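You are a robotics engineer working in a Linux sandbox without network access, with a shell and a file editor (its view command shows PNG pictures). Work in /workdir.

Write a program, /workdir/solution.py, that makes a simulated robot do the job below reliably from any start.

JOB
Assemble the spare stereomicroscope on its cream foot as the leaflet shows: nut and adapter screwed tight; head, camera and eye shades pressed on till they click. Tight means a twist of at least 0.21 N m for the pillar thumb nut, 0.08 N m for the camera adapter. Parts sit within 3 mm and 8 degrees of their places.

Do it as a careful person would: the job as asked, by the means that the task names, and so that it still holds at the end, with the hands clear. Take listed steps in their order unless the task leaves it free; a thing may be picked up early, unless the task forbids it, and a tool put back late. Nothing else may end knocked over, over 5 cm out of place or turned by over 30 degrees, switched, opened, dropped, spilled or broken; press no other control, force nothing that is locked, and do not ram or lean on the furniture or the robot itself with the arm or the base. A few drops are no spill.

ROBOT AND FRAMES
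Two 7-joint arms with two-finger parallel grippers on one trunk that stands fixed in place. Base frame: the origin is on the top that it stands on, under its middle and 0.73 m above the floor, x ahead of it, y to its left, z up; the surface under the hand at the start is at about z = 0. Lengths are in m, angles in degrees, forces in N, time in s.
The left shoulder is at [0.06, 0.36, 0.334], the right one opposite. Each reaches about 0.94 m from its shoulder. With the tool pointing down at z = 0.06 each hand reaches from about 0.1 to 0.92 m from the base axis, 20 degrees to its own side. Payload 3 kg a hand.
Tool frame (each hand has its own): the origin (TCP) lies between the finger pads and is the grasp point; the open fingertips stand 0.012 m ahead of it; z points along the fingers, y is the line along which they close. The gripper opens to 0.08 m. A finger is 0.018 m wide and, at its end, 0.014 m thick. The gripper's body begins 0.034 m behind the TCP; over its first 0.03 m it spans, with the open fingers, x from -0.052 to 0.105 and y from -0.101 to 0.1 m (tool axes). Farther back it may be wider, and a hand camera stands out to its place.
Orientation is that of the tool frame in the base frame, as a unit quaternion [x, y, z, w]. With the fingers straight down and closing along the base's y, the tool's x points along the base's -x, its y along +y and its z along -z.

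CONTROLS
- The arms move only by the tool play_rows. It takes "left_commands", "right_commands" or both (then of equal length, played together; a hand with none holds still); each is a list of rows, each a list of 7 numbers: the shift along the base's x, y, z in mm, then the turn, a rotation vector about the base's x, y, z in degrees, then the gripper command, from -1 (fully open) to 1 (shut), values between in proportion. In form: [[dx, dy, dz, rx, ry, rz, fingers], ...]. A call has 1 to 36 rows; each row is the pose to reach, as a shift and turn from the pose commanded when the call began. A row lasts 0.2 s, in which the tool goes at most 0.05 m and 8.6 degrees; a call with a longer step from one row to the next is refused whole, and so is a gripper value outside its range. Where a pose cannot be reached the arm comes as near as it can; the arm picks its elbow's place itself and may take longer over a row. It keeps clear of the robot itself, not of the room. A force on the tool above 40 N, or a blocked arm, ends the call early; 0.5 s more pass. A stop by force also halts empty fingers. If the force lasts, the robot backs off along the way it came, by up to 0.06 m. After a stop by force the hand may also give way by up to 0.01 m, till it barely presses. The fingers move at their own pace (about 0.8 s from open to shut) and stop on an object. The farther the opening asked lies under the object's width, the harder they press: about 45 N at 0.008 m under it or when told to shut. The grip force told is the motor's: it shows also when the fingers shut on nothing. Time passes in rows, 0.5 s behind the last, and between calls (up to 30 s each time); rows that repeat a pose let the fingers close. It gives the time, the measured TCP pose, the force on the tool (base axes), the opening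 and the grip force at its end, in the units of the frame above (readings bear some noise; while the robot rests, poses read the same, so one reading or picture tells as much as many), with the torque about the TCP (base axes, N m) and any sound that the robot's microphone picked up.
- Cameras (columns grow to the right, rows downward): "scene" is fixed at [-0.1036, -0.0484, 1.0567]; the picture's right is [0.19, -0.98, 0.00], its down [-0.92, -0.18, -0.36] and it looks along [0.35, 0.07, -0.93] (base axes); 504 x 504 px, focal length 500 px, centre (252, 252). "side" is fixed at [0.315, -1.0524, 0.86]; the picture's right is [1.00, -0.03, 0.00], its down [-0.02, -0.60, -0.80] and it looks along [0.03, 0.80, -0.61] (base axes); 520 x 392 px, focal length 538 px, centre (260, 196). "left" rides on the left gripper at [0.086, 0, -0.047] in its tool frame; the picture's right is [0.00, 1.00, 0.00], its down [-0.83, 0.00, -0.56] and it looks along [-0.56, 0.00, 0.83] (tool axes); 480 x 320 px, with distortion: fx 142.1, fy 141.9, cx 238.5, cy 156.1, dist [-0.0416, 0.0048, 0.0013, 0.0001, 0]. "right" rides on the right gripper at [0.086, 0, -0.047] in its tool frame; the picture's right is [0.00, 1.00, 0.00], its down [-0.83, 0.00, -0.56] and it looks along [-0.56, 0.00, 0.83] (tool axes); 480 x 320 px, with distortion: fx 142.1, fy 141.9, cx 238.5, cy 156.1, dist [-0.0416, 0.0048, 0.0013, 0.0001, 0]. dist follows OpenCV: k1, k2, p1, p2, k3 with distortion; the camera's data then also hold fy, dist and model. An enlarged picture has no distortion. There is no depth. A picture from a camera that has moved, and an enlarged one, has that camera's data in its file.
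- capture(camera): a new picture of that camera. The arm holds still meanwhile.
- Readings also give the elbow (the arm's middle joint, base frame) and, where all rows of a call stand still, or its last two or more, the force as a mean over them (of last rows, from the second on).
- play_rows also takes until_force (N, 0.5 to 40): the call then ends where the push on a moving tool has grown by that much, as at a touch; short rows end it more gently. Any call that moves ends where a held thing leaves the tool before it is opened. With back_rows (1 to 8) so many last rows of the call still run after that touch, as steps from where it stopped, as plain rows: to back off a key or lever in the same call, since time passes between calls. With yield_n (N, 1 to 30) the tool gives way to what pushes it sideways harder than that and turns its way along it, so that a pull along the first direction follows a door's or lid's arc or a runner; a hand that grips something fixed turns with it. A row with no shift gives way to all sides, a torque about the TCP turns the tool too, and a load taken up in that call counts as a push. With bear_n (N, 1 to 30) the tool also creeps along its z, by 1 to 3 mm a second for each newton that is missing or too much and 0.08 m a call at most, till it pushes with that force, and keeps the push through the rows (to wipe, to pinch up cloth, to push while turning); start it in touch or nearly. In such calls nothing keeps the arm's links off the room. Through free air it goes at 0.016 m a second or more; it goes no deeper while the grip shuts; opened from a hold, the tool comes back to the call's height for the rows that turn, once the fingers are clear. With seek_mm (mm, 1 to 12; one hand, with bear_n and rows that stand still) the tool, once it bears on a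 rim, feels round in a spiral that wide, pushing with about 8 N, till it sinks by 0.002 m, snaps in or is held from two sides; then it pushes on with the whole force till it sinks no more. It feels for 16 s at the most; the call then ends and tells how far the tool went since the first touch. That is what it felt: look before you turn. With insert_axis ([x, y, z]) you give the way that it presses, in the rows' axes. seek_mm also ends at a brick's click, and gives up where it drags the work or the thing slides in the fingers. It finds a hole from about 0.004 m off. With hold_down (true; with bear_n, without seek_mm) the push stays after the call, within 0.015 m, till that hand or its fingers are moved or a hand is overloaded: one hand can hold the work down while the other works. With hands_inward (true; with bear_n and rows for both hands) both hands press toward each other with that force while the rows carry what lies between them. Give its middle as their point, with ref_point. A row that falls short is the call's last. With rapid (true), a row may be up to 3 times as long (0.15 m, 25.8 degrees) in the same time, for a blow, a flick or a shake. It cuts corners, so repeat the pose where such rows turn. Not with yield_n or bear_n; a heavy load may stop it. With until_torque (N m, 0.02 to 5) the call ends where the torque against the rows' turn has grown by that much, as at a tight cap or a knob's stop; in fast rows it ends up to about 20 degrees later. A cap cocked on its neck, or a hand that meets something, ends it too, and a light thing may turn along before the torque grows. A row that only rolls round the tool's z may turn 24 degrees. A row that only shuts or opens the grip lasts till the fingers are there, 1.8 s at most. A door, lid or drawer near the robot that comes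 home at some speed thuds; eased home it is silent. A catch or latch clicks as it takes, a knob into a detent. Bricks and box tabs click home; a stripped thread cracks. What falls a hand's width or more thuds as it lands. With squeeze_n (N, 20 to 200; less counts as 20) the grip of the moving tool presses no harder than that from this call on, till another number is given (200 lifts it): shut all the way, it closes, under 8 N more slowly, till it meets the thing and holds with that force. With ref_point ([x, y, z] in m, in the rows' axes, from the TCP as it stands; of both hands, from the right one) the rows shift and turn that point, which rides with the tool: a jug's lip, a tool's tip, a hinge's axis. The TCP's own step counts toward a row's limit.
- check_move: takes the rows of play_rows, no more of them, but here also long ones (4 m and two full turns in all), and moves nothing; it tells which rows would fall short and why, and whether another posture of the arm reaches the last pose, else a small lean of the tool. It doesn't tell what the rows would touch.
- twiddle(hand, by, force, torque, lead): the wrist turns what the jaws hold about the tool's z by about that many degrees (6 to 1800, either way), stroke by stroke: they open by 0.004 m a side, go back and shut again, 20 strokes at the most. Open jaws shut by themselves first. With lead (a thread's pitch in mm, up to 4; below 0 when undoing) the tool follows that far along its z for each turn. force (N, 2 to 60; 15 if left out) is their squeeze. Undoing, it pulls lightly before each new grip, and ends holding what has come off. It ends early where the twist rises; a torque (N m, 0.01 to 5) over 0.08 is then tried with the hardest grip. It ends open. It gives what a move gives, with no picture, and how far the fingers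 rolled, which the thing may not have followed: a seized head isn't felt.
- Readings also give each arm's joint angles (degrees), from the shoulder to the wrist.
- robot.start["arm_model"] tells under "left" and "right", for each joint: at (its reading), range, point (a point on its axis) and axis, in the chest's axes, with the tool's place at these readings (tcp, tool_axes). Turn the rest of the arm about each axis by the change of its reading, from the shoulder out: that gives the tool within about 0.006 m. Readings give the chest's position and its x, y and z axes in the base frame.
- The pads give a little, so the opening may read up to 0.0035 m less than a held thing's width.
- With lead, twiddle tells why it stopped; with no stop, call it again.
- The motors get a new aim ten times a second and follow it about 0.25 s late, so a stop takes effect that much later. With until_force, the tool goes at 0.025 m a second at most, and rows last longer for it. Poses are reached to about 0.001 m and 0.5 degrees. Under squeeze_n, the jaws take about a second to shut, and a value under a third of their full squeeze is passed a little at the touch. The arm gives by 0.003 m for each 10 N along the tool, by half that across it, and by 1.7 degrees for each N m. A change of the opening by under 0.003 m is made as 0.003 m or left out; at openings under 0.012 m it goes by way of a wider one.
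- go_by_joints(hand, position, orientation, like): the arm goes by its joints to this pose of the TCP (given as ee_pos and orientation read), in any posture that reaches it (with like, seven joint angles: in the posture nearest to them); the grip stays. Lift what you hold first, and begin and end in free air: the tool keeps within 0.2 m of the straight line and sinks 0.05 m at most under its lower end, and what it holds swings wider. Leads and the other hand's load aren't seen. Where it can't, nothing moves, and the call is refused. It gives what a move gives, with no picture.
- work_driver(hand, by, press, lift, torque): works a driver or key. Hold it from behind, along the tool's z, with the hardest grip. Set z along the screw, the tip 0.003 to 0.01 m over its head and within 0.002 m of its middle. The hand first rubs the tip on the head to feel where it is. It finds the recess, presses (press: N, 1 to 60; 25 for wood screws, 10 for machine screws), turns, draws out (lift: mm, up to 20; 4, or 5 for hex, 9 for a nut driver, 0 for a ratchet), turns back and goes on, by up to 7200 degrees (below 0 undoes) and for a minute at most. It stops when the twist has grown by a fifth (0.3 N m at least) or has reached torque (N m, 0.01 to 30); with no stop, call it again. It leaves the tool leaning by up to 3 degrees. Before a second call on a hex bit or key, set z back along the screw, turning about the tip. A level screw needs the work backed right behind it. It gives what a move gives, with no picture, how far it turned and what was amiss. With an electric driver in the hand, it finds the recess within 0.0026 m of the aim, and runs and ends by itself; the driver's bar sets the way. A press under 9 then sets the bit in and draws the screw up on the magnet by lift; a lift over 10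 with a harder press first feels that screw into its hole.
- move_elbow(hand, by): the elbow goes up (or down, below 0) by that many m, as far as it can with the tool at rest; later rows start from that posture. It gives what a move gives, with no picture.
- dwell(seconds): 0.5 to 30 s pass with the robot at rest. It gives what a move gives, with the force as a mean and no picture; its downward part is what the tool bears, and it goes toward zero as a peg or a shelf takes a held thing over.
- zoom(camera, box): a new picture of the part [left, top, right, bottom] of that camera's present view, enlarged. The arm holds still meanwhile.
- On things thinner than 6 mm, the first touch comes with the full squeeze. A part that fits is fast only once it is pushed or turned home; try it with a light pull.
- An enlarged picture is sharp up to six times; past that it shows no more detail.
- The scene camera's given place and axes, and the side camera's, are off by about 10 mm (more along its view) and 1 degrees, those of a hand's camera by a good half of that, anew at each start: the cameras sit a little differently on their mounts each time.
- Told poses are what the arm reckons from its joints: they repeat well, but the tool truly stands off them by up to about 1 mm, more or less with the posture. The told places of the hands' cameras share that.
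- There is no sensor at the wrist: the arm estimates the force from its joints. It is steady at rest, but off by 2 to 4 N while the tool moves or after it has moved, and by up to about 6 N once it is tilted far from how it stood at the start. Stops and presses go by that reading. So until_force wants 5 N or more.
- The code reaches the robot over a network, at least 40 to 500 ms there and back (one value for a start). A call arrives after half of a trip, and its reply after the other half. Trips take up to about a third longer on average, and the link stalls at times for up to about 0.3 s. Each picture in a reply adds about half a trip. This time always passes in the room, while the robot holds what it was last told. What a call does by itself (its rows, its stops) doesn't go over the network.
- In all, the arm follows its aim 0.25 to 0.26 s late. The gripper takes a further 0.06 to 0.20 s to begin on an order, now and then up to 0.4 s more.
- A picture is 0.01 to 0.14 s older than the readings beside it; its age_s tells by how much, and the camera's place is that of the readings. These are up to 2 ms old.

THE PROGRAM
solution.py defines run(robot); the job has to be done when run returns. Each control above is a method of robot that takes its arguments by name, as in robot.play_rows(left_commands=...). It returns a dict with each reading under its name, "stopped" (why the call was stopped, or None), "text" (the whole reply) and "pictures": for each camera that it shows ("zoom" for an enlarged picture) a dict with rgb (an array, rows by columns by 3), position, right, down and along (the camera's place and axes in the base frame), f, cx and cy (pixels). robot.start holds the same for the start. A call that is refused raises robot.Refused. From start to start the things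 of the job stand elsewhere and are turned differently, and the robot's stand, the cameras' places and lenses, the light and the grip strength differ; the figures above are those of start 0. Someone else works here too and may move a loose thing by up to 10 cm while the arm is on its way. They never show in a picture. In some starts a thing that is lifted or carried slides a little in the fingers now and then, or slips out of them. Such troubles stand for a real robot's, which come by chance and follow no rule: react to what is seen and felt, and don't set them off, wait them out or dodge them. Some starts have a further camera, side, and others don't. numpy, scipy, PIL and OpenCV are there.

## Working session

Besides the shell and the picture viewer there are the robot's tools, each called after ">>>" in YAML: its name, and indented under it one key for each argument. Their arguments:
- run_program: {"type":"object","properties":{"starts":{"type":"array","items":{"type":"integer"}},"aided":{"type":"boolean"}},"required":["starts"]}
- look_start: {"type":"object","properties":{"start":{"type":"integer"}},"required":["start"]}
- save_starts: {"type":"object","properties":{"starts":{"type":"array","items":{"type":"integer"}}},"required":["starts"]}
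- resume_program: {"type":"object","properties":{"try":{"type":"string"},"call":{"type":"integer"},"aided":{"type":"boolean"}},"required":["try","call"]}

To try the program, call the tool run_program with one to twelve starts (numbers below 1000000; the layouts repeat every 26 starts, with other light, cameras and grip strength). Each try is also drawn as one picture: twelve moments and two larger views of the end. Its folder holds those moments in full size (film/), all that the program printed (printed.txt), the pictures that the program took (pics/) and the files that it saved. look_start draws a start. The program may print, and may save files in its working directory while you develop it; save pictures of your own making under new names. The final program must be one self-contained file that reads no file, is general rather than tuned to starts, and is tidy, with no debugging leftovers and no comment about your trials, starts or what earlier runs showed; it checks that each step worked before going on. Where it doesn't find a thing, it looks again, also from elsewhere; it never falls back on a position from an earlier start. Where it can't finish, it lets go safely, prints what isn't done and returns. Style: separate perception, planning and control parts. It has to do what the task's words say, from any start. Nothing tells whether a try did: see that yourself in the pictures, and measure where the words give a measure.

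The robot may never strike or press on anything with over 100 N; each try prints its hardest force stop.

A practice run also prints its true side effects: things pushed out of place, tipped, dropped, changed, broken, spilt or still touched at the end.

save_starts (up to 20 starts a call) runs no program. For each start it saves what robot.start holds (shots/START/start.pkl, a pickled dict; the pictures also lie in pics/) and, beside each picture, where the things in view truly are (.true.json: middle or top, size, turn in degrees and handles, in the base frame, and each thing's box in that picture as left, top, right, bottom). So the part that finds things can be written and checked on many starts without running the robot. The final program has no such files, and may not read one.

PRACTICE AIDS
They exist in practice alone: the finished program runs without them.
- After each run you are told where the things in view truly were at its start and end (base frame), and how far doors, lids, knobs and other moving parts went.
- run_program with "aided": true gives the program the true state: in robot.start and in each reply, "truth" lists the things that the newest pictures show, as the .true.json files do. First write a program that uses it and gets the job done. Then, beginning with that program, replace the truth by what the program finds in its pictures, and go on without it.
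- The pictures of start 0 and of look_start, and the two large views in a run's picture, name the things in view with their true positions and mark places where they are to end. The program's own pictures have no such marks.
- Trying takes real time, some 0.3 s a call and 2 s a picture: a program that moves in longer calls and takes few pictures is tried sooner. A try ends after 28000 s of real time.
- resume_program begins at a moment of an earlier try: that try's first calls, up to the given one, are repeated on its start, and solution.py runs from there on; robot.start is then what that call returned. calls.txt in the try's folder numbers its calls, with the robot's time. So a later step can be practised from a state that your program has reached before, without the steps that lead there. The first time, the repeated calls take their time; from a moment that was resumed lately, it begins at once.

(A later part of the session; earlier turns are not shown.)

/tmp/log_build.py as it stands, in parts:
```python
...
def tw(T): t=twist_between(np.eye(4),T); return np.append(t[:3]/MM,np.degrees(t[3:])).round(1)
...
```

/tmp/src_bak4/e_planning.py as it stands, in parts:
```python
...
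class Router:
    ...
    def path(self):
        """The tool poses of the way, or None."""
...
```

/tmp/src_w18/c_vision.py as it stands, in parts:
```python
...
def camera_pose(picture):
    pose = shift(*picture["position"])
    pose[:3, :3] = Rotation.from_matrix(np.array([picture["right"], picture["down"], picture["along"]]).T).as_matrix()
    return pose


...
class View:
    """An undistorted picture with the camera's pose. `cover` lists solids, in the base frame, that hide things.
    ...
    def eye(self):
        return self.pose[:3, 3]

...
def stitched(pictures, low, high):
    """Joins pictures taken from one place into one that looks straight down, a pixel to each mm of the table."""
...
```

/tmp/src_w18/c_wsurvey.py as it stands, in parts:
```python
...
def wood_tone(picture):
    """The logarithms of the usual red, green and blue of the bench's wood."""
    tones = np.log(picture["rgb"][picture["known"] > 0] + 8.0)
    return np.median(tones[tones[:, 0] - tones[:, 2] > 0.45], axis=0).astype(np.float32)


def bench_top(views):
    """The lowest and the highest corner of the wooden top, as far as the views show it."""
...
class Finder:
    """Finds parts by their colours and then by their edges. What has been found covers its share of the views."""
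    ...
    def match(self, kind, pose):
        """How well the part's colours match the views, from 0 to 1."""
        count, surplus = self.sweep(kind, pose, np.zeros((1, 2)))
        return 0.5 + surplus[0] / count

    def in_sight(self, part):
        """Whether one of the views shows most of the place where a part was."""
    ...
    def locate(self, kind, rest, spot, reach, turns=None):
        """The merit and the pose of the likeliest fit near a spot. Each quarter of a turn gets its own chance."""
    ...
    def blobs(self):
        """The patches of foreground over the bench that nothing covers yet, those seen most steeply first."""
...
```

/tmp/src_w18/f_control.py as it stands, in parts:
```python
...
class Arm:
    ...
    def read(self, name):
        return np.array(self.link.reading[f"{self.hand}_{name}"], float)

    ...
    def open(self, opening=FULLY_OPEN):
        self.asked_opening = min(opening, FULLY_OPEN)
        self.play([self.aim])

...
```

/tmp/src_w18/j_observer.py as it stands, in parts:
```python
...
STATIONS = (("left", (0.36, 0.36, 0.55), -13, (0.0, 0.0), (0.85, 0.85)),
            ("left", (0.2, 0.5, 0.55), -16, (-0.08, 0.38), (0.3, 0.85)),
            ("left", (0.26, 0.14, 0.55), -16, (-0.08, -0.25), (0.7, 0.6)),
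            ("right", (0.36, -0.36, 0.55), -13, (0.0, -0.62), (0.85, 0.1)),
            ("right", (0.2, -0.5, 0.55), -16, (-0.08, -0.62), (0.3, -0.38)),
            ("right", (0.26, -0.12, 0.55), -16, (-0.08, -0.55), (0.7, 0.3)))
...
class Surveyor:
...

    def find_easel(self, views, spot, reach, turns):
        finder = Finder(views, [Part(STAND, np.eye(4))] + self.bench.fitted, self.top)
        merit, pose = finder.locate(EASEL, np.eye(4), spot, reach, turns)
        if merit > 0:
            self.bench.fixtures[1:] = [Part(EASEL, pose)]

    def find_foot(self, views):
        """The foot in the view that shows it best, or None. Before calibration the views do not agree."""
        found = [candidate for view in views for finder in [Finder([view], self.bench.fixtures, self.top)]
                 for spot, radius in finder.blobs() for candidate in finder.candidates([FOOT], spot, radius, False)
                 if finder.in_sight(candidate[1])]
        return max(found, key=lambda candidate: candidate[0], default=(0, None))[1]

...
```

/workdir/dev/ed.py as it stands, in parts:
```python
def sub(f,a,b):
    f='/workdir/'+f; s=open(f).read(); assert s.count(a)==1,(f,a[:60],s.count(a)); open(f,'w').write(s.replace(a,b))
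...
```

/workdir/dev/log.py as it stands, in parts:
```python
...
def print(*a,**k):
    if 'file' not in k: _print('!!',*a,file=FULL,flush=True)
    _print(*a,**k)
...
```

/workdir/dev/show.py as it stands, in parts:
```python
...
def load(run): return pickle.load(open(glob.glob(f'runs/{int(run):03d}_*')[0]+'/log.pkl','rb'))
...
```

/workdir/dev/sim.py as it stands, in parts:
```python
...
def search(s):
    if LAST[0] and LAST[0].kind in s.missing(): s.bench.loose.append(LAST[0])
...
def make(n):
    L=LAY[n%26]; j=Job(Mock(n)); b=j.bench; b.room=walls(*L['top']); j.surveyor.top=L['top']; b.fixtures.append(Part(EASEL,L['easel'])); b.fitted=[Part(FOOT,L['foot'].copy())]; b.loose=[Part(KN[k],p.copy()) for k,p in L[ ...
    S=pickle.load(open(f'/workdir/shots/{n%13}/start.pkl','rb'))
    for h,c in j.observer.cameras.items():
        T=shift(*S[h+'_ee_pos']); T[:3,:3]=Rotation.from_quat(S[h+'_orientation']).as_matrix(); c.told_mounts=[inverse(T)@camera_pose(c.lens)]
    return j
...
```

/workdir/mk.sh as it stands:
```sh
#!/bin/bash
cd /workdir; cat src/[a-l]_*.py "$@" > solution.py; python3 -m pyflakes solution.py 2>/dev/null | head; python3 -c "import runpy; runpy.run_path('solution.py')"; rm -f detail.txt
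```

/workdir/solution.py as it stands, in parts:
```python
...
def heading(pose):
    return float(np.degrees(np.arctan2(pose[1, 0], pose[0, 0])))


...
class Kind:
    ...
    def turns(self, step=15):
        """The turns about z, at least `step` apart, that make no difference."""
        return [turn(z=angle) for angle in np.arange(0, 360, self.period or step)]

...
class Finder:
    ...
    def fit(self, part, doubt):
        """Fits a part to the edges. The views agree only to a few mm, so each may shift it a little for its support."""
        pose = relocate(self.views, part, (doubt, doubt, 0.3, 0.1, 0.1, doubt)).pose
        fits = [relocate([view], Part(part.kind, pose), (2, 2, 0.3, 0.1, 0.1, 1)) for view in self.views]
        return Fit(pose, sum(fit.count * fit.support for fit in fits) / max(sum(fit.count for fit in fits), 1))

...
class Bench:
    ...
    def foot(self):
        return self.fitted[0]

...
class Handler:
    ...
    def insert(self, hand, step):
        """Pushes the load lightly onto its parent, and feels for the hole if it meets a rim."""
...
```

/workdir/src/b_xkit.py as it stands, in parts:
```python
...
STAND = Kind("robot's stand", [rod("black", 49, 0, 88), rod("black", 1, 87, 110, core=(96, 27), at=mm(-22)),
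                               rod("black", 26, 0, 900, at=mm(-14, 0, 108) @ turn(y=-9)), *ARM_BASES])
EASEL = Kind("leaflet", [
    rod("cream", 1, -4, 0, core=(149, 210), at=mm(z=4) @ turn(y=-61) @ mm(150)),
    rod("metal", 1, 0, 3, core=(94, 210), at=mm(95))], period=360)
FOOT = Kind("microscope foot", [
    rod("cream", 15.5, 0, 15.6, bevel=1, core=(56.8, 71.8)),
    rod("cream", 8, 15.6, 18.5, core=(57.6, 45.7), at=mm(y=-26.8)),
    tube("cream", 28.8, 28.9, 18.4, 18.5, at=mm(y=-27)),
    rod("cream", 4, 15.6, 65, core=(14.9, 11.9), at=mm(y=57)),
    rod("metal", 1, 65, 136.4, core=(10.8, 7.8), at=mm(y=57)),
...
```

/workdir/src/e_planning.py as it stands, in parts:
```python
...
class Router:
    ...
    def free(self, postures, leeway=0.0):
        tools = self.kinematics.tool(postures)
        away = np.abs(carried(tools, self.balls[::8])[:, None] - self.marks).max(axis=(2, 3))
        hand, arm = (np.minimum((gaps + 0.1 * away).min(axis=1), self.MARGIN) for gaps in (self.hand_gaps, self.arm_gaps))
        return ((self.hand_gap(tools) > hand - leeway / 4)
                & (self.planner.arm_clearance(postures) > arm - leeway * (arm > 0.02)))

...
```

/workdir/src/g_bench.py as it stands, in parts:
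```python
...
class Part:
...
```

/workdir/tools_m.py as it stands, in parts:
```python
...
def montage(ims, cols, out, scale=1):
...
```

View /workdir/runs/088_start64/film.png

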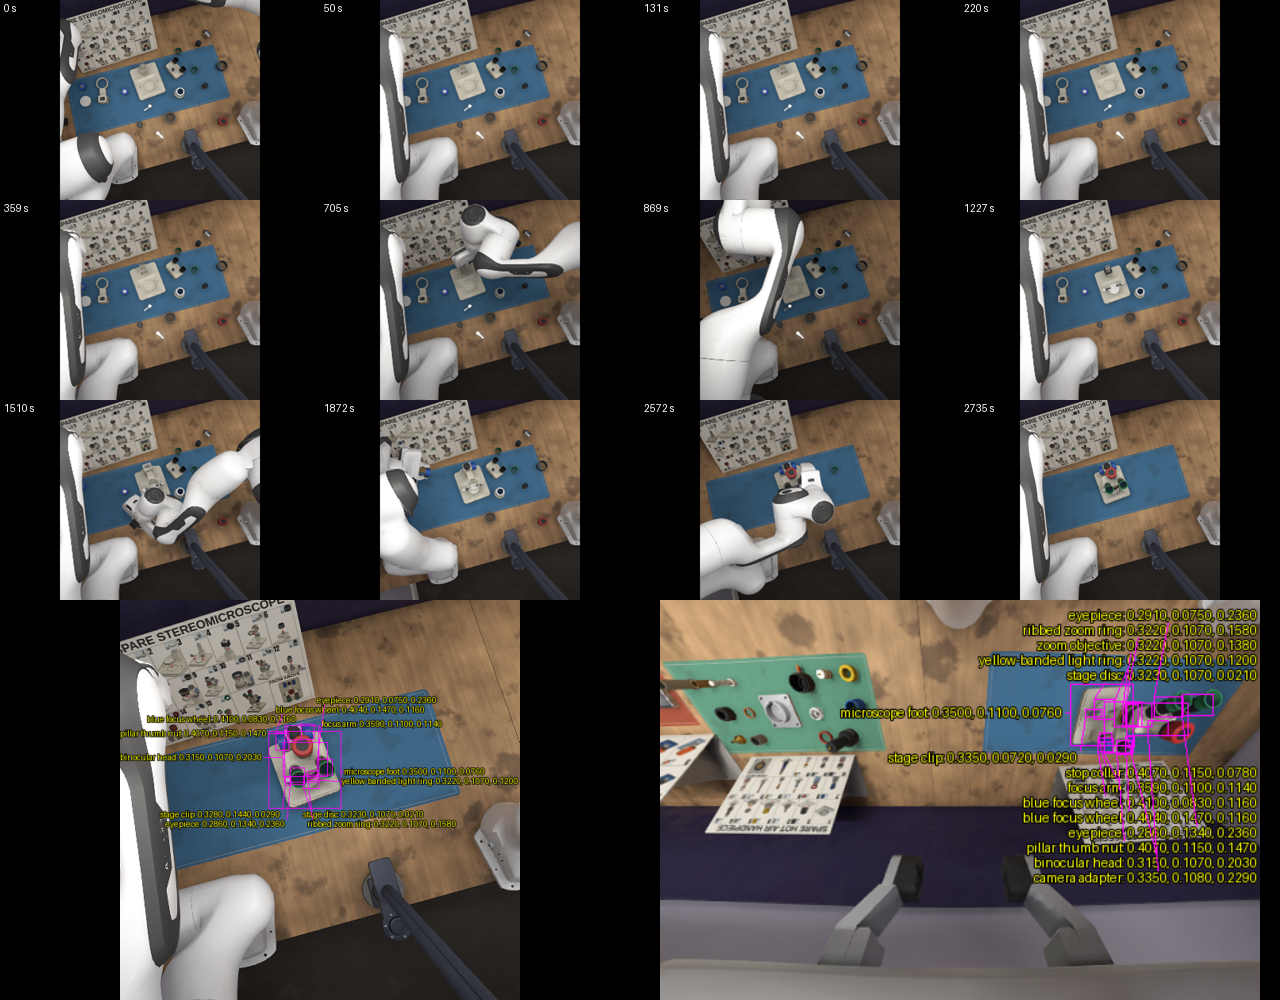

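```bash
cd /workdir && sed -n 60,124p src/h_eyes.py; cat src/c_wsurvey.py; ls runs/088_start64/pics | head -8; cat runs/088_start64/pics/$(ls runs/088_start64/pics | grep json | sed -n 2p) | tr -d ' \n' | cut -c1-500; echo; head -75 runs/088_start64/calls.txt | awk '{printf "%s:%s ",$1,substr($4,1,1)}'
```

```text
        middle = np.clip(middle, half, self.size - half)
        return [int(round(edge)) for edge in (*middle - half, *middle + half)]

    def box_round(self, point, radius):
        middle, depth = self.pixels_of(point)
        distance = np.linalg.norm(point - (self.arm.pose @ self.mount)[:3, 3])
        return self.box_at(middle, 2 * radius * self.lens["f"] * distance / max(depth, 0.01) ** 2 / self.size[1])

    def zoom(self, box):
        picture = self.arm.link.call("zoom", camera=self.arm.hand, box=box)["pictures"]["zoom"]
        self.told_mounts.append(inverse(self.arm.pose) @ camera_pose(picture))
        return picture

    def scan(self, low, high, cover):
        """A sheet of a rectangle of the table, as far as the camera sees it past the fingers."""
        spots = np.array([(x, y, 0) for x in np.arange(low[0], high[0], 0.02) for y in np.arange(low[1], high[1], 0.02)])
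        pixels, depths = self.pixels_of(spots)
        pixels = pixels[(depths > 0) & ((pixels > 0) & (pixels < self.size * (1, 0.64))).all(axis=1)]
        share = 0.27
        stride = 0.92 * share * self.size
        cells, counts = np.unique((pixels - pixels.min(axis=0)) // stride, axis=0, return_counts=True)
        tiles = [self.zoom(self.box_at(pixels.min(axis=0) + (cell + 0.5) * stride, share)) for cell in cells[counts > 12]]
        picture = stitched(tiles, low, high)
        self.wood = wood_tone(picture)
        return Sheet(picture, camera_pose(tiles[0]), cover + placed(hand_solids(self.arm.opening), self.arm.pose))

    def overview(self, sheet):
        pose = sheet.told @ self.correction @ inverse(sheet.told) @ camera_pose(sheet.picture)
        return View(sheet.picture, pose, sheet.cover, wood_tone(sheet.picture))

    def look(self, point, radius):
        picture = self.zoom(self.box_round(point, radius))
        view = View(picture, camera_pose(picture) @ self.correction, wood=self.wood)
        return view.behind(placed(hand_solids(self.arm.opening), self.tool_in(view)))

    def tool_in(self, view):
        return view.pose @ inverse(self.mount)

    def aimed(self, point, distance, bearing, slant, lean):
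        """The tool pose from which the camera sees a point from `slant` off the vertical, with the tool at `lean`."""
        pose = turn(z=bearing) @ turn(y=-lean) @ FINGERS_DOWN
        back = (turn(z=bearing) @ turn(y=-slant))[:3, 2]
        pose[:3, 3] = point + distance * back - (pose @ self.mount)[:3, 3]
        return pose

    def calibrate(self, sightings, foot):
        """Finds the correction under which all the sightings put the foot in one place on the table.
        Returns how far the worst of them stays beside that place."""
        def unpack(x):
            return nudged(np.eye(4), x[:6]), foot.pose @ shift(*x[6:8]) @ turn(z=np.degrees(x[8]))

        def misses(x):
            correction, place = unpack(x)
            return np.concatenate([s.weight @ twist_between(s.told @ correction @ s.seen, place) for s in sightings]
                                  + [x[:6] / self.MOUNT_SPREAD])

        self.correction, foot.pose = unpack(least_squares(misses, np.zeros(9), loss="soft_l1", x_scale=0.01).x)
        return max(gap(levelled(s.told @ self.correction @ s.seen), foot.pose) for s in sightings)

    def sighting(self, view, fit):
        spread = np.linalg.inv(fit.information + np.eye(6)) + np.diag(self.POSE_SPREAD ** 2)
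        return Sighting(view.pose @ inverse(self.correction), inverse(view.pose) @ fit.pose,
                        np.linalg.cholesky(np.linalg.inv(spread)).T)


# ======================================================================================
# Perception: finding things in pictures that look down on the bench
# ======================================================================================

def wood_tone(picture):
    """The logarithms of the usual red, green and blue of the bench's wood."""
    tones = np.log(picture["rgb"][picture["known"] > 0] + 8.0)
    return np.median(tones[tones[:, 0] - tones[:, 2] > 0.45], axis=0).astype(np.float32)


def bench_top(views):
    """The lowest and the highest corner of the wooden top, as far as the views show it."""
    spots = []
    for view in views:
        wood = cv2.erode(np.uint8((next(view.colouring(GROUNDS)) > 0.7) & view.known), np.ones((7, 7), np.uint8))
        spots.append(view.on_level(np.argwhere(wood)[::7, ::-1])[:, :2])
    return np.percentile(np.concatenate(spots), (0.2, 99.8), axis=0) + [[-4 * MM], [4 * MM]]


class Finder:
    """Finds parts by their colours and then by their edges. What has been found covers its share of the views."""
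    STRICT, LENIENT, LEAST_MERIT = 0.56, 0.44, 0.22

    def __init__(self, views, known, top):
        self.views = [view.behind(()) for view in views if view.paint_maps.size]
        corners = np.array([(top[x, 0], top[y, 1], 0) for x, y in ((0, 0), (0, 1), (1, 1), (1, 0))])
        self.free = [cv2.fillConvexPoly(np.zeros_like(view.known, np.uint8), np.int32(view.project(corners)), 1) > 0
                     for view in self.views]
        self.least_match = self.STRICT
        self.note(known)

    def note(self, parts):
        self.maps = []
        for view, free in zip(self.views, self.free):
            view.cover = view.cover + [solid for part in parts for solid in part.solids]
            free &= view.open_pixels()
            self.maps.append(np.pad(np.where(free, view.paint_maps - 50, 0), ((0, 0), (1, 1), (1, 1))))

    def sweep(self, kind, pose, shifts):
        """The number of a part's patches in the views and, for each shift of it, their surplus of matches."""
        surplus, count = np.zeros(len(shifts)), 1
        for view, maps in zip(self.views, self.maps):
            middle = view.project(transform(pose, kind.centre))
            if (np.abs(middle - view.size / 2) - view.size / 2).max() > (kind.radius + shifts.max()) / MM:
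                continue
            points, paints = view.patches(kind, pose)
            pixels = view.project(points)
            flow = np.array([view.project(points + MM * axis) - pixels for axis in np.eye(3)[:2]]) / MM
            places = (pixels + 1 + (shifts @ flow.reshape(2, -1)).reshape(len(shifts), -1, 2)).astype(int)
            places = np.clip(places, 0, view.size + 1)
            surplus += maps[paints, places[..., 1], places[..., 0]].sum(axis=1) / 100
            count += np.count_nonzero(view.shows(pixels))
        return count, surplus

    def match(self, kind, pose):
        """How well the part's colours match the views, from 0 to 1."""
        count, surplus = self.sweep(kind, pose, np.zeros((1, 2)))
        return 0.5 + surplus[0] / count

    def in_sight(self, part):
        """Whether one of the views shows most of the place where a part was."""
        for view, free in zip(self.views, self.free):
            pixels = view.project(view.patches(part.kind, part.pose)[0])
            columns, rows = np.clip(pixels, 0, view.size - 1).astype(int).T
            if free[rows, columns].mean() > 0.8:
                return True
        return False

    def fit(self, part, doubt):
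        """Fits a part to the edges. The views agree only to a few mm, so each may shift it a little for its support."""
        pose = relocate(self.views, part, (doubt, doubt, 0.3, 0.1, 0.1, doubt)).pose
        fits = [relocate([view], Part(part.kind, pose), (2, 2, 0.3, 0.1, 0.1, 1)) for view in self.views]
        return Fit(pose, sum(fit.count * fit.support for fit in fits) / max(sum(fit.count for fit in fits), 1))

    def confirms(self, part):
        fit = self.fit(part, 3)
        return self.match(part.kind, fit.pose) > self.LENIENT and fit.support > self.LEAST_MERIT

    def scan(self, kind, poses, reach, step):
        """The pose that matches best, among these shifted over the table by up to `reach`."""
        steps = np.arange(-int(reach / step), int(reach / step) + 1) * step
        shifts = np.stack(np.meshgrid(steps, steps), axis=-1).reshape(-1, 2)
        surplus = np.array([self.sweep(kind, pose, shifts)[1] for pose in poses])
        index, best = np.unravel_index(surplus.argmax(), surplus.shape)
        return shift(*shifts[best]) @ poses[index]

    def sharpen(self, kind, rest, pose, step, turning):
        """Improves a rough pose by colours and then by edges. The merit is the product of match and support."""
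        if self.match(kind, pose) < self.least_match - 0.05:
            return 0.0, pose
        while step > 2.5 * MM:
            step /= 2
            swings = np.arange(-2, 3) * np.degrees(step / kind.radius) if turning else (0,)
            upright = pose @ inverse(rest)
            pose = self.scan(kind, [upright @ turn(z=angle) @ rest for angle in swings], 2.1 * step, step)
        if self.match(kind, pose) < self.least_match:
            return 0.0, pose
        fit = self.fit(Part(kind, pose), 5)
        return fit.support * self.match(kind, fit.pose), fit.pose

    def locate(self, kind, rest, spot, reach, turns=None):
        """The merit and the pose of the likeliest fit near a spot. Each quarter of a turn gets its own chance."""
        step = np.clip(kind.radius / 6, 4 * MM, 20 * MM)
        if turns is None:
            period = kind.period if abs(rest[2, 2]) > 0.99 else 360
            turns = np.arange(0, period or 1, np.degrees(2 * step / kind.radius))
        rough = [self.scan(kind, [shift(*spot) @ turn(z=angle) @ rest for angle in quarter], reach, step)
                 for quarter in np.array_split(turns, int(np.ptp(turns) // 90) + 1)]
        best = max(self.match(kind, pose) for pose in rough)
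        return max((self.sharpen(kind, rest, pose, step, len(turns) > 1)
                    for pose in rough if self.match(kind, pose) > best - 0.08), key=lambda fit: fit[0])

    def blobs(self):
        """The patches of foreground over the bench that nothing covers yet, those seen most steeply first."""
        found, square = [], np.ones((7, 7), np.uint8)
        for view, free in zip(self.views, self.free):
            mask = cv2.erode(np.uint8(free), square) * (view.foreground > 0.5)
            mask = cv2.morphologyEx(mask, cv2.MORPH_OPEN, square[:4, :4])
            count, labels, sizes, _ = cv2.connectedComponentsWithStats(mask)
            for label in 1 + np.flatnonzero(sizes[1:, cv2.CC_STAT_AREA] > 110):
                middle, radius = cv2.minEnclosingCircle(cv2.findNonZero(np.uint8(labels == label)))
                spot = view.on_level(middle, 0.02)[:2]
                if radius < 180:
                    found.append((np.linalg.norm(spot - view.eye[:2]), spot, radius * MM))
        return [(spot, radius) for _, spot, radius in sorted(found, key=lambda blob: blob[0])]

    def leftovers(self, kind):
        """The places of the unexplained blobs that are about as large as a part, those most like it in colour first."""
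        spots = []
        for spot, radius in self.blobs():
            if 0.3 < radius / kind.radius < 2 and all(np.linalg.norm(spot - other) > 0.03 for other in spots):
                spots.append(spot)
        poses = [self.scan(kind, [shift(*spot) @ rest for rest in kind.rests], 0.012, 0.004) for spot in spots]
        return [transform(pose, kind.centre)[:2] for pose in sorted(poses, key=lambda pose: -self.match(kind, pose))]

    def candidates(self, kinds, spot, radius, any_rest):
        """Each kind of part that could make a blob, with its merit."""
        for kind in dict.fromkeys(kinds):
            if radius > 0.45 * kind.radius:
                for rest in kind.rests if any_rest else [kind.usual_rest]:
                    merit, pose = self.locate(kind, rest, spot, abs(radius - 0.8 * kind.radius) + 0.008)
                    if merit > self.LEAST_MERIT:
                        yield merit, Part(kind, pose)

    def gather(self, kinds, any_rest=False):
        """As many as can be found of these parts: the plain ones first, then what fits the blobs left over."""
        kinds, found = list(kinds), []
        for self.least_match in (self.STRICT, self.LENIENT):
            tried, before = [], -1
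            while kinds and len(found) > before:
                candidates, before = [], len(found)
                for spot, radius in self.blobs():
                    if all(np.linalg.norm(spot - other) > 0.018 or abs(radius - size) > 0.012 for other, size in tried):
                        tried.append((spot, radius))
                        candidates += self.candidates(kinds, spot, radius, any_rest)
                for _, part in sorted(candidates, key=lambda candidate: -candidate[0]):
                    if part.kind in kinds and not any(part.overlaps(other) for other in found):
                        kinds.remove(part.kind)
                        found.append(part)
                self.note(found[before:])
        return found


000_left.json
000_left.png
000_right.json
000_right.png
000_scene.json
000_scene.png
000_side.json
000_side.png
{"position":[0.5754,-0.0445,0.3631],"right":[0.0025,1.0,0.0003],"down":[0.827,-0.0023,0.5623],"along":[0.5623,-0.0011,-0.827],"f":142.1,"cx":238.5,"cy":156.1,"fy":141.9,"dist":[-0.0416,0.0048,0.0013,0.0001,0],"model":"radial","age_s":0.041}

1:p 2:p 3:p 4:g 5:p 6:p 7:g 8:p 9:g 10:z 11:z 12:z 13:z 14:z 15:z 16:z 17:p 18:g 19:z 20:z 21:z 22:z 23:p 24:g 25:p 26:g 27:p 28:z 29:z 30:z 31:z 32:z 33:z 34:z 35:p 36:g 37:p 38:g 39:z 40:z 41:z 42:z 43:z 44:z 45:p 46:g 47:z 48:z 49:p 50:g 51:p 52:g 53:p 54:g 55:z 56:z 57:z 58:z 59:z 60:z 61:z 62:z 63:p 64:g 65:p 66:g 67:p 68:g 69:z 70:z 71:z 72:z 73:z 74:z 75:z 
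```

```bash
cd /workdir && export OMP_NUM_THREADS=1 OPENBLAS_NUM_THREADS=1 && ls runs/088_start64/pics | sed -n 9,14p; ls runs/088_start64/pics | wc -l; cat > dev/t_foot.py <<'EOF'
import sys,json,re; A=sys.argv[1:]; sys.argv=sys.argv[:1]; __name__='x'
exec(open('/workdir/dev/sim.py').read())
def sheets_of(d,count=6):
    calls=[l.split()[3] for l in open(d+'/calls.txt')]; groups=[]; k=0; prev=None
    zs=sorted(glob.glob(d+'/pics/*zoom*.png'),key=lambda f:int(re.search(r'/(\d+)_[^/]*$',f).group(1)))
    for c in calls:
        if c=='zoom':
            if prev!='zoom':
                if len(groups)==count: break
                groups.append([])
            groups[-1].append(zs[k]); k+=1
        prev=c
    V=[]
    for g,st in zip(groups,STATIONS*9):
        tiles=[dict(json.load(open(f[:-3]+'json')),rgb=np.ascontiguousarray(cv2.imread(f)[...,::-1])) for f in g]
        p=stitched(tiles,st[3],st[4]); V.append(View(p,camera_pose(p),[],wood_tone(p))); V[-1].rgb_=p['rgb']
    return V
if A:
    V=sheets_of(A[0]); j=make(0); s=j.surveyor; b=j.bench; b.fitted=[]; b.fixtures=b.fixtures[:1]; s.top=bench_top(V); print(s.top.round(2))
    s.find_easel(V,(s.top[1,0]-.21,.05),.3,np.arange(-24,25,6)); print([tw(p.pose) for p in b.fixtures[1:]])
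    ims=[]
    for i,v in enumerate(V):
        f=Finder([v],b.fixtures,s.top); at=np.array(eval(A[1]))
        print(i,[(sp.round(2).tolist(),round(r,3)) for sp,r in f.blobs() if np.linalg.norm(sp-at[:2])<.15], 'locate',[(round(m,2),tw(p)[[0,1,5]],round(f.match(FOOT,p),2),f.in_sight(Part(FOOT,p))) for m,p in [f.locate(FOOT,np.eye(4),at[:2],.02)]])
        im=v.rgb_.copy(); im[(v.foreground>.5)&f.free[0]]//=np.uint8((1,3,1)); ims+=[cv2.resize(x,None,fx=.5,fy=.5) for x in (v.rgb_,im)] if i in(2,5) else []
    montage(ims,4,'/workdir/m.png')
EOF
timeout 120 python3 dev/t_foot.py runs/088_start64 "(.373,.128)"
```

```text
012_zoom.json
012_zoom.png
013_zoom.json
013_zoom.png
014_zoom.json
014_zoom.png
1004
[[-0.05 -0.61]
 [ 0.73  0.73]]
[array([456.9, 303.5,  -0. ,  -0. ,  -0. , -27.5])]
0 [([0.35, 0.25], 0.022), ([0.34, 0.13], 0.094), ([0.23, 0.16], 0.025)] locate [(np.float64(0.52), array([370. , 123.3, -84.5]), np.float64(0.75), False)]
1 [] locate [(0.0, array([353., 108.,   0.]), np.float64(0.5), False)]
2 [([0.23, 0.16], 0.025), ([0.36, 0.12], 0.108), ([0.34, 0.25], 0.022)] locate [(np.float64(0.55), array([370. , 122.1, -84.3]), np.float64(0.78), False)]
3 [([0.4, -0.02], 0.061), ([0.36, 0.06], 0.074)] locate [(np.float64(0.25), array([372.5, 145.6, -83.8]), np.float64(0.88), False)]
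4 [] locate [(0.0, array([353., 108.,   0.]), np.float64(0.5), False)]
5 [([0.36, 0.12], 0.101), ([0.24, 0.16], 0.021), ([0.35, 0.25], 0.026)] locate [(np.float64(0.52), array([375.4, 133.9, -84.4]), np.float64(0.76), False)]
```

View /workdir/m.png

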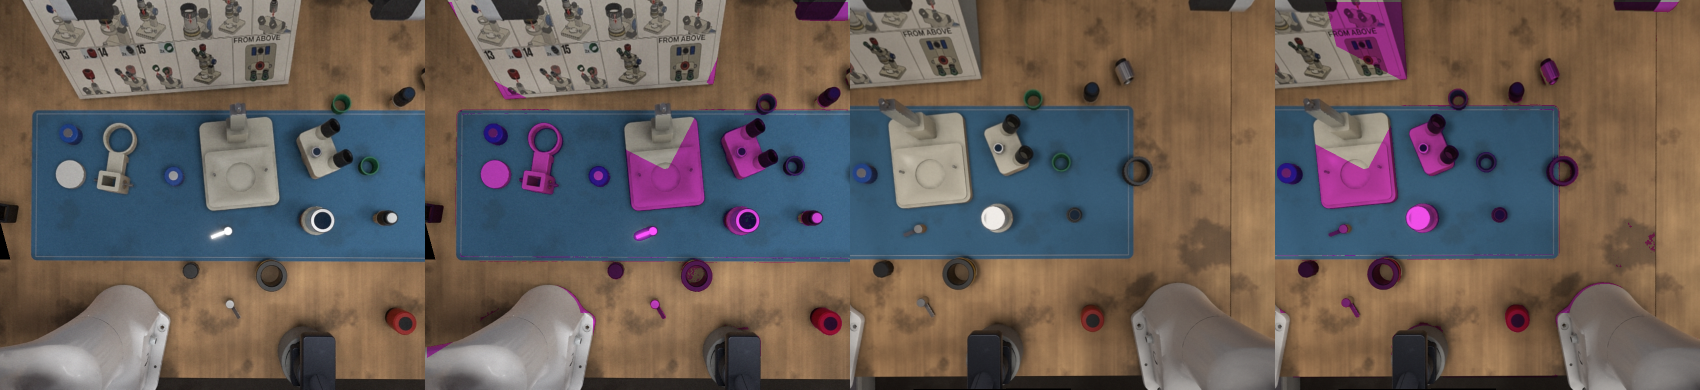

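```bash
cd /workdir && export OMP_NUM_THREADS=1 OPENBLAS_NUM_THREADS=1 && cat > dev/t_easel.py <<'EOF'
import sys; B=sys.argv[1:]; sys.argv=sys.argv[:1]
exec(open('/workdir/dev/t_foot.py').read())
for d in B:
    try: V=sheets_of(d)
    except Exception as e: print(d,e); continue
    top=bench_top(V); f=Finder(V,[Part(STAND,np.eye(4))],top); t=time.time()
    r=[f.locate(EASEL,np.eye(4),(top[1,0]-.21,.05),.3,g) for g in np.arange(-24,25,6).reshape(3,3)]
    print(d[5:],*[f'{m:.2f} {tw(p)[[0,1,5]].round()} m{f.match(EASEL,p):.2f} |' for m,p in r],round(time.time()-t),flush=True)
EOF
(timeout 100 python3 dev/t_easel.py runs/088_start6{4,2,3,5} runs/085_start5{3,4,5,7} > /tmp/o0 2>&1 & timeout 100 python3 dev/t_easel.py runs/088_start6{6,7,8,9} runs/085_start{58,59,60,61} > /tmp/o1 2>&1; wait); cut -c1-200 /tmp/o0 /tmp/o1
```

```text
088_start64 0.03 [457. 304. -28.] m0.67 | 0.40 [517. 231.   4.] m0.78 | 0.37 [519. 230.   5.] m0.79 | 4
088_start62 0.12 [ 492. -111.   -5.] m0.80 | 0.58 [ 516. -113.    2.] m0.93 | 0.49 [ 517. -118.    4.] m0.92 | 4
088_start63 0.21 [486. -39.  -5.] m0.83 | 0.32 [490. -48.   1.] m0.86 | 0.28 [504. -56.   4.] m0.89 | 4
088_start65 0.57 [472.  48.  -3.] m0.83 | 0.58 [472.  47.  -3.] m0.83 | 0.04 [441. -32.  29.] m0.73 | 4
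085_start53 0.42 [510.  -4.  -7.] m0.88 | 0.31 [509. -10.  -5.] m0.88 | 0.07 [ 488. -189.   22.] m0.78 | 4
085_start54 0.04 [444. 266. -31.] m0.69 | 0.43 [504. 161.   2.] m0.84 | 0.36 [502. 161.   4.] m0.84 | 4
085_start55 0.18 [477.  24.  -4.] m0.80 | 0.35 [497.  10.   3.] m0.86 | 0.15 [508.   0.   7.] m0.87 | 4
085_start57 0.13 [505. -60. -10.] m0.77 | 0.60 [525. -71.  -1.] m0.84 | 0.23 [533. -80.   4.] m0.82 | 4
088_start66 0.19 [475. 263.  -4.] m0.78 | 0.54 [479. 255.  -1.] m0.80 | 0.22 [483. 244.   4.] m0.78 | 4
088_start67 0.22 [509.  16.  -3.] m0.85 | 0.67 [513.  13.   2.] m0.89 | 0.39 [517.   6.   4.] m0.88 | 4
088_start68 0.61 [520.  37.  -4.] m0.86 | 0.62 [520.  47.  -4.] m0.85 | 0.15 [526.  25.   4.] m0.83 | 4
088_start69 0.20 [484. -62.  -4.] m0.83 | 0.56 [502. -62.   1.] m0.90 | 0.22 [509. -67.   5.] m0.89 | 4
085_start58 0.56 [517.  37.  -4.] m0.83 | 0.52 [517.  37.  -4.] m0.83 | 0.16 [515.  25.   2.] m0.80 | 4
085_start59 0.43 [516. 152.  -7.] m0.83 | 0.47 [517. 152.  -6.] m0.83 | 0.12 [501. 135.   4.] m0.75 | 4
085_start60 0.14 [493. -25.  -5.] m0.83 | 0.43 [503. -22.   1.] m0.85 | 0.24 [506. -34.   4.] m0.84 | 4
085_start61 0.20 [469. -88.  -8.] m0.79 | 0.56 [502. -92.   2.] m0.92 | 0.08 [ 476. -236.   21.] m0.80 | 4
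```

```bash
cd /workdir && export OMP_NUM_THREADS=1 OPENBLAS_NUM_THREADS=1 && python3 - <<'EOF'
import sys; sys.path.insert(0,'dev')
from ed import *
sub('src/j_observer.py','''    def find_easel(self, views, spot, reach, turns):
        finder = Finder(views, [Part(STAND, np.eye(4))] + self.bench.fitted, self.top)
        merit, pose = finder.locate(EASEL, np.eye(4), spot, reach, turns)
''','''    def find_easel(self, views, spot, reach, turns):
        """Cream parts near the leaflet draw a fit by colour aside, so the edges decide between ranges of turns."""
        finder = Finder(views, [Part(STAND, np.eye(4))] + self.bench.fitted, self.top)
        merit, pose = max((finder.locate(EASEL, np.eye(4), spot, reach, share)
                           for share in np.array_split(turns, len(turns) // 3)), key=lambda fit: fit[0])
''')
EOF
./mk.sh; cat > dev/t_easel2.py <<'EOF'
import sys; B=sys.argv[1:]; sys.argv=sys.argv[:1]
exec(open('/workdir/dev/t_foot.py').read())
for d in B:
    V=sheets_of(d); j=make(0); s=j.surveyor; b=j.bench; b.fitted=[]; b.fixtures=b.fixtures[:1]; s.top=bench_top(V)
    s.find_easel(V,(s.top[1,0]-.21,.05),.3,np.arange(-24,25,6)); e=b.fixtures[1]; foot=s.find_foot(V); b.fitted=[foot]
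    s.find_easel(V,e.pose[:2,3],.05,heading(e.pose)+np.arange(-8,9,4))
    print(d[5:],tw(e.pose)[[0,1,5]],tw(b.fixtures[1].pose)[[0,1,5]],'foot',tw(foot.pose)[[0,1,5]],flush=True)
EOF
(timeout 100 python3 dev/t_easel2.py runs/088_start6{4,2,3} > /tmp/o0 2>&1 & timeout 100 python3 dev/t_easel2.py runs/088_start6{6,8} runs/085_start54 > /tmp/o1 2>&1; wait); cut -c1-200 /tmp/o0 /tmp/o1; awk 'length>124{print FILENAME": "FNR}' solution.py; sed -n 1,30p solution.py; grep -n "#" solution.py | grep -v "# ====" | cut -c1-150 | head -90
```

```text
088_start64 [516.9 231.4   4.2] [519.  230.2   5. ] foot [369.9 123.4 -84.5]
088_start62 [ 515.6 -112.9    2.3] [ 515.6 -112.9    2.3] foot [293.3 -73.  -89.6]
088_start63 [489.6 -47.6   1.2] [497.  -43.8  -0.3] foot [324.8 -49.1 -93.6]
088_start66 [479.3 254.7  -0.8] [479.3 254.7  -0.8] foot [323.3 197.6  88. ]
088_start68 [520.2  46.7  -3.7] [519.9  36.9  -3.8] foot [311.8  -9.8  90.3]
085_start54 [503.8 160.6   2.4] [500.7 160.2   1.9] foot [372.3 138.5 -86.7]
"""Assembles the stereomicroscope on its foot, in the leaflet's order.

Perception fits solid models of the parts to the hand cameras' pictures. Planning chooses hands, grips and routes
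among what was found. Control plays them, and checks each step by look, feel and sound before the job goes on.
"""
import copy
import itertools
from collections import Counter
from contextlib import suppress
from dataclasses import dataclass, field, replace
from functools import cache, cached_property, partial, reduce

import cv2
import numpy as np
from scipy.optimize import least_squares
from scipy.spatial import ConvexHull
from scipy.spatial.transform import Rotation

MM = 1e-3
HANDS = ("left", "right")


class Trouble(Exception):
    """A step did not go as planned; the message says what was seen or felt."""


class Surprise(Trouble):
    """A trouble which shows that the things on the bench are not all where they were thought to be."""


32:# Geometry: a pose is a 4 x 4 matrix, lengths are in m, angles in degrees
105:# The kit: solids that describe the parts, for the cameras and for the planner
236:# Each paint against the bench's wood, in logarithms: red to green, blue to green, how far these may stray,
237:# and the least and the greatest brightness.
246:    tool: np.ndarray        # the tool's pose in the part's frame
264:    period: float = 0.0     # the least turn about z that makes no difference; 0 for a round part
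265:    lies: bool = False      # whether it is laid out on its side
362:FOOT_SIZE = np.array([72, 87, 17]) * MM     # from the middle of its underside to its sides and to its top
412:    parent: Kind            # the part that takes it
413:    seat: np.ndarray        # its pose in the parent's frame
414:    entry: float            # the height at which it first meets its parent
415:    action: str = "set"     # set, slide, press or screw
416:    stop: float = 0.0       # the height down to which a light push has to bring it
417:    effort: float = 0.0     # the hardest push in N, or the twist in N m
418:    pitch: float = 0.0      # of a thread, in mm
419:    which: int = 0          # of two parents of one kind
446:# Perception: fitting solids to the edges in a picture
633:    support: float = 0.0                # the share of the visible edges that the pictures bear out
634:    information: np.ndarray = None      # inverse covariance of a shift (m) and turn (radians) in the part frame
635:    count: int = 0                      # of the points tried on those edges
760:# Perception: finding things in pictures that look down on the bench
923:# Planning: the arms' kinematics
1018:# Planning: clearances, postures and routes
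1072:# The room round the arms' bases that the robot keeps its grippers' bodies, their cameras and their fingers out of.
1076:SHOULDER_BERTH = 0.02       # what it keeps besides between one arm and the other's shoulder
1078:# Balls that cover the right arm's links (the left arm is its mirror image): link, centre in its frame, radius.
1089:# Balls that cover the gripper's body and its camera: centre in the tool frame, radius.
1095:CAMERA_BALLS = np.array([(0.102, y, -0.066, 0.023) for y in (-0.01, 0.01)])     # as the robot reckons with it
1344:# Control: one arm with its gripper
1477:# Planning: what is on the bench, and how a part gets from one place to another
1515:    room: list = field(default_factory=list)        # walls, and what has not been looked at
1517:    fitted: list = field(default_factory=list)      # the foot, and the parts on it in the leaflet's order
1519:    perched: Part = None                            # a part that sits on its parent but is not home yet
1520:    head_turn: float = 0.0                          # how far the head is turned from its place
1576:    gape: float             # how much wider than the part the fingers are there
1577:    depth: float = 0.0      # how near to the pose the hand goes
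1578:    hull: np.ndarray = None     # points on a part that may as well be drawn out along the fingers
1579:    fall: np.ndarray = None     # how a part that is left on the table settles, in its own frame
1622:    turn: np.ndarray        # the one chosen of the dock's turns
1624:    posture: np.ndarray     # at the far end of the way
1625:    inner: np.ndarray       # and at the dock
1772:    approach: Approach      # down behind the part
1773:    path: list              # the tool's poses from there on
1774:    change: np.ndarray      # how the part should move
1778:WORK_ZONE = ((0.338, -0.15), (0.39, 0.2))       # where the foot's middle lets the hands get at all the seats
1885:# Perception: the hand cameras
2009:# Control: taking the arms through the room
2016:    as_gripped: np.ndarray  # the part's pose in the tool frame when it was taken
2017:    in_tool: np.ndarray     # and when it was last seen
2018:    place: Approach         # where it is to go
2033:        self.exits = dict.fromkeys(HANDS)       # for a hand in a dock, the pose from which it went in
2123:# Perception: keeping the model of the bench up to date
2129:    # From where a part is examined, the best first: how much farther off than its size asks for, the slant and the
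2130:    # tool's lean.
2275:# From where the table is scanned: the hand, its camera's place, the tool's lean and two corners of what it covers.
2284:# From where the foot is seen for calibration: bearing, slant, the tool's lean and distance.
2469:# Control: taking, fitting, pressing and screwing
2690:# The job
2695:    EASY = 6.5          # the cost up to which the work at a seat leaves the arms room to spare
2696:    AWKWARD = 11        # the cost of a transfer from which it is worth making way for a better one
2705:        self.offered = False    # whether the present step's part has been taken toward its seat
2706:        self.tolerated = 16     # the foot's misplacement up to which it is left as it stands
```

```bash
cd /workdir && ./mk.sh && cp solution.py /tmp/final_v6.py
```

```text
(no output)
```

>>> run_program:
  starts: [70,71,72,73]

```text
start 70: the program ran to its end; ended at 2101 s after 960 calls; force stops 0; side effects: none; picture: runs/089_start70/film.png
truly, at the start (base frame, m): microscope foot middle [0.33, 0.167, 0.076], turned -86.0 degrees; stage disc middle [0.181, 0.435, 0.005], turned 163.0 degrees; stage clip middle [0.364, 0.537, 0.009], turned -122.0 degrees; stage clip middle [0.199, 0.346, 0.009], turned -153.0 degrees; stop collar middle [0.37, 0.419, 0.012], turned 170.0 degrees; focus arm middle [0.426, 0.658, 0.024], turned -83.0 degrees; blue focus wheel middle [0.44, 0.384, 0.01], turned -70.0 degrees; yellow-banded light ring middle [0.299, 0.338, 0.018], turned 90.0 degrees; zoom objective middle [0.271, -0.101, 0.044], turned 58.0 degrees; ribbed zoom ring middle [0.513, -0.237, 0.01], turned -58.0 degrees; eyepiece middle [0.092, 0.163, 0.025], turned -160.0 degrees; eyepiece middle [0.198, 0.099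, 0.025], turned 97.0 degrees; pillar thumb nut middle [0.294, 0.494, 0.01], turned 2.0 degrees; binocular head middle [0.401, -0.001, 0.035], turned -71.0 degrees; camera adapter middle [0.258, -0.016, 0.015], turned 29.0 degrees; red camera module middle [0.177, -0.226, 0.017], turned -27.0 degrees
truly, at the end (base frame, m): microscope foot middle [0.331, 0.167, 0.076], turned -86.0 degrees; stage disc middle [0.303, 0.165, 0.021], turned 2.0 degrees; stage clip middle [0.315, 0.13, 0.029], turned 94.0 degrees; stage clip middle [0.309, 0.201, 0.029], turned -86.0 degrees; stop collar middle [0.388, 0.172, 0.078], turned 94.0 degrees; focus arm middle [0.34, 0.168, 0.114], turned -86.0 degrees; blue focus wheel middle [0.39, 0.14, 0.116], turned 4.0 degrees; blue focus wheel middle [0.385, 0.204, 0.116], turned -176.0 degrees; yellow-banded light ring middle [0.303, 0.165, 0.12], turned -149.0 degrees; zoom objective middle [0.303, 0.165, 0.138], turned -14.0 degrees; ribbed zoom ring middle [0.303, 0.165, 0.158], turned -129.0 degrees; eyepiece middle [0.268, 0.193, 0.236], turned -109.0 degrees; eyepiece middle [0.272, 0.133, 0.236], turned 158.0 degrees; pillar thumb nut middle [0.388, 0.172, 0.147], turned -148.0 degrees; binocular head middle [0.296, 0.164, 0.203], turned -86.0 degrees; camera adapter middle [0.316, 0.166, 0.229], turned -161.0 degrees
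stop collar: the stop collar sits 5 mm high and 0 degrees off
focus wheel: the focus wheel is not where it was
The microscope is assembled.

start 71: the program ran to its end; ended at 1667 s after 821 calls; force stops 0; side effects: none; picture: runs/089_start71/film.png
truly, at the start (base frame, m): microscope foot middle [0.343, -0.046, 0.076], turned -89.0 degrees; stage disc middle [0.179, -0.03, 0.005], turned -53.0 degrees; stage clip middle [0.493, 0.018, 0.009], turned 83.0 degrees; stage clip middle [0.363, 0.143, 0.009], turned 3.0 degrees; stop collar middle [0.442, 0.165, 0.012], turned -44.0 degrees; focus arm middle [0.271, 0.406, 0.024], turned -178.0 degrees; blue focus wheel middle [0.141, 0.069, 0.01], turned 142.0 degrees; blue focus wheel middle [0.326, 0.201, 0.01], turned 128.0 degrees; yellow-banded light ring middle [0.261, 0.11, 0.018], turned 132.0 degrees; zoom objective middle [0.193, -0.163, 0.044], turned -102.0 degrees; ribbed zoom ring middle [0.206, -0.382, 0.01], turned -62.0 degrees; eyepiece middle [0.456, -0.401, 0.025], turned 111.0 degrees; eyepiece middle [0.418, -0.195, 0.025], turned -160.0 degrees; pillar thumb nut middle [0.423, 0.101, 0.01], turned -109.0 degrees; binocular head middle [0.379, -0.308, 0.035], turned 73.0 degrees; camera adapter middle [0.344, -0.186, 0.015], turned 111.0 degrees
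truly, at the end (base frame, m): microscope foot middle [0.344, -0.046, 0.076], turned -89.0 degrees; stage disc middle [0.317, -0.045, 0.021], turned 143.0 degrees; stage clip middle [0.324, -0.009, 0.029], turned -89.0 degrees; stage clip middle [0.326, -0.082, 0.029], turned 91.0 degrees; stop collar middle [0.401, -0.045, 0.078], turned -89.0 degrees; focus arm middle [0.353, -0.045, 0.114], turned -90.0 degrees; blue focus wheel middle [0.4, -0.012, 0.116], turned 0.0 degrees; blue focus wheel middle [0.401, -0.076, 0.116], turned -180.0 degrees; yellow-banded light ring middle [0.316, -0.045, 0.12], turned 88.0 degrees; zoom objective middle [0.316, -0.045, 0.138], turned -25.0 degrees; ribbed zoom ring middle [0.316, -0.045, 0.158], turned 119.0 degrees; eyepiece middle [0.284, -0.076, 0.236], turned -156.0 degrees; eyepiece middle [0.282, -0.016, 0.236], turned -108.0 degrees; pillar thumb nut middle [0.401, -0.044, 0.147], turned 71.0 degrees; binocular head middle [0.309, -0.045, 0.203], turned -88.0 degrees; camera adapter middle [0.329, -0.045, 0.229], turned -146.0 degrees
The microscope is assembled.

start 72: the program ran to its end; ended at 1973 s after 1007 calls; force stops 1, the hardest at 40 N; side effects: none; picture: runs/089_start72/film.png
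truly, at the start (base frame, m): microscope foot middle [0.334, 0.202, 0.076], turned 159.0 degrees; stage disc middle [0.202, 0.032, 0.005], turned -31.0 degrees; stage clip middle [0.193, 0.113, 0.009], turned 22.0 degrees; stop collar middle [0.286, 0.478, 0.012], turned 158.0 degrees; focus arm middle [0.38, 0.491, 0.024], turned 176.0 degrees; blue focus wheel middle [0.348, 0.369, 0.01], turned 155.0 degrees; blue focus wheel middle [0.475, 0.483, 0.01], turned 54.0 degrees; yellow-banded light ring middle [0.462, -0.284, 0.018], turned 40.0 degrees; zoom objective middle [0.349, -0.168, 0.044], turned 169.0 degrees; ribbed zoom ring middle [0.623, -0.073, 0.01], turned 95.0 degrees; eyepiece middle [0.292, 0.022, 0.025], turned -7.0 degrees; eyepiece middle [0.387, -0.075, 0.025], turned 60.0 degrees; pillar thumb nut middle [0.125, 0.472, 0.01], turned 114.0 degrees; binocular head middle [0.402, 0.023, 0.035], turned -3.0 degrees; camera adapter middle [0.465, -0.073, 0.015], turned -164.0 degrees; red camera module middle [0.332, -0.248, 0.017], turned -75.0 degrees
truly, at the end (base frame, m): microscope foot middle [0.373, 0.195, 0.076], turned 96.0 degrees; stage disc middle [0.4, 0.197, 0.021], turned 79.0 degrees; stage clip middle [0.396, 0.161, 0.029], turned 96.0 degrees; stage clip middle [0.389, 0.233, 0.029], turned -84.0 degrees; stop collar middle [0.316, 0.19, 0.078], turned 95.0 degrees; focus arm middle [0.364, 0.195, 0.114], turned 96.0 degrees; blue focus wheel middle [0.32, 0.157, 0.116], turned -174.0 degrees; blue focus wheel middle [0.313, 0.221, 0.116], turned -174.0 degrees; yellow-banded light ring middle [0.401, 0.199, 0.12], turned -106.0 degrees; zoom objective middle [0.401, 0.199, 0.138], turned 25.0 degrees; ribbed zoom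 ring middle [0.401, 0.199, 0.158], turned -138.0 degrees; eyepiece middle [0.437, 0.172, 0.236], turned -104.0 degrees; eyepiece middle [0.432, 0.231, 0.236], turned 69.0 degrees; pillar thumb nut middle [0.316, 0.189, 0.147], turned 32.0 degrees; binocular head middle [0.408, 0.199, 0.203], turned 95.0 degrees; camera adapter middle [0.388, 0.197, 0.229], turned 21.0 degrees
pillar thumb nut: the left hand has no room for this grip on the pillar thumb nut
The microscope is assembled.

start 73: the program ran to its end; ended at 3390 s after 1441 calls; force stops 1, the hardest at 41 N; side effects: none; picture: runs/089_start73/film.png
truly, at the start (base frame, m): microscope foot middle [0.34, -0.06, 0.076], turned -90.0 degrees; stage disc middle [0.188, 0.367, 0.005], turned 108.0 degrees; stage clip middle [0.271, 0.188, 0.009], turned 11.0 degrees; stage clip middle [0.205, 0.268, 0.009], turned -27.0 degrees; stop collar middle [0.384, 0.197, 0.012], turned -133.0 degrees; focus arm middle [0.435, 0.326, 0.024], turned 17.0 degrees; blue focus wheel middle [0.28, 0.076, 0.01], turned 64.0 degrees; blue focus wheel middle [0.125, 0.056, 0.01], turned 103.0 degrees; yellow-banded light ring middle [0.137, -0.053, 0.018], turned -50.0 degrees; zoom objective middle [0.235, -0.23, 0.044], turned -87.0 degrees; ribbed zoom ring middle [0.152, -0.469, 0.01], turned 87.0 degrees; eyepiece middle [0.483, -0.349, 0.025], turned -52.0 degrees; eyepiece middle [0.361, -0.493, 0.025], turned -128.0 degrees; pillar thumb nut middle [0.341, 0.094, 0.01], turned -175.0 degrees; binocular head middle [0.348, -0.223, 0.035], turned -48.0 degrees; camera adapter middle [0.154, -0.261, 0.015], turned -151.0 degrees
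truly, at the end (base frame, m): microscope foot middle [0.341, -0.06, 0.076], turned -90.0 degrees; stage disc middle [0.314, -0.06, 0.021], turned -56.0 degrees; stage clip middle [0.322, -0.096, 0.029], turned 90.0 degrees; stage clip middle [0.321, -0.024, 0.029], turned -91.0 degrees; stop collar middle [0.397, -0.06, 0.078], turned -89.0 degrees; focus arm middle [0.349, -0.061, 0.114], turned -89.0 degrees; blue focus wheel middle [0.398, -0.092, 0.116], turned 1.0 degrees; blue focus wheel middle [0.397, -0.028, 0.116], turned 1.0 degrees; yellow-banded light ring middle [0.313, -0.061, 0.12], turned 91.0 degrees; zoom objective middle [0.313, -0.061, 0.138], turned -58.0 degrees; ribbed zoom ring middle [0.312, -0.061, 0.158], turned 55.0 degrees; eyepiece middle [0.279, -0.091, 0.236], turned 110.0 degrees; eyepiece middle [0.279, -0.031, 0.236], turned -44.0 degrees; pillar thumb nut middle [0.398, -0.06, 0.147], turned -12.0 degrees; binocular head middle [0.306, -0.061, 0.203], turned -90.0 degrees; camera adapter middle [0.326, -0.061, 0.229], turned 169.0 degrees
binocular head: the left arm was held up: stopped in row 7 (left hand): the held thing left the tool; the commanded pose is now the measured one
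binocular head: no hand can take the binocular head where it lies
eye shade: the eye shade did not click
eye shade: the eye shade did not click
eye shade: the eye shade is not where it was
eye shade: the eye shade did not click
eye shade: the eye shade has gone down beside its seat
eye shade: the eye shade is not where it was
eye shade: the eye shade did not click
eye shade: the eye shade did not click
eye shade: the eye shade is not where it was
The microscope is assembled.
```

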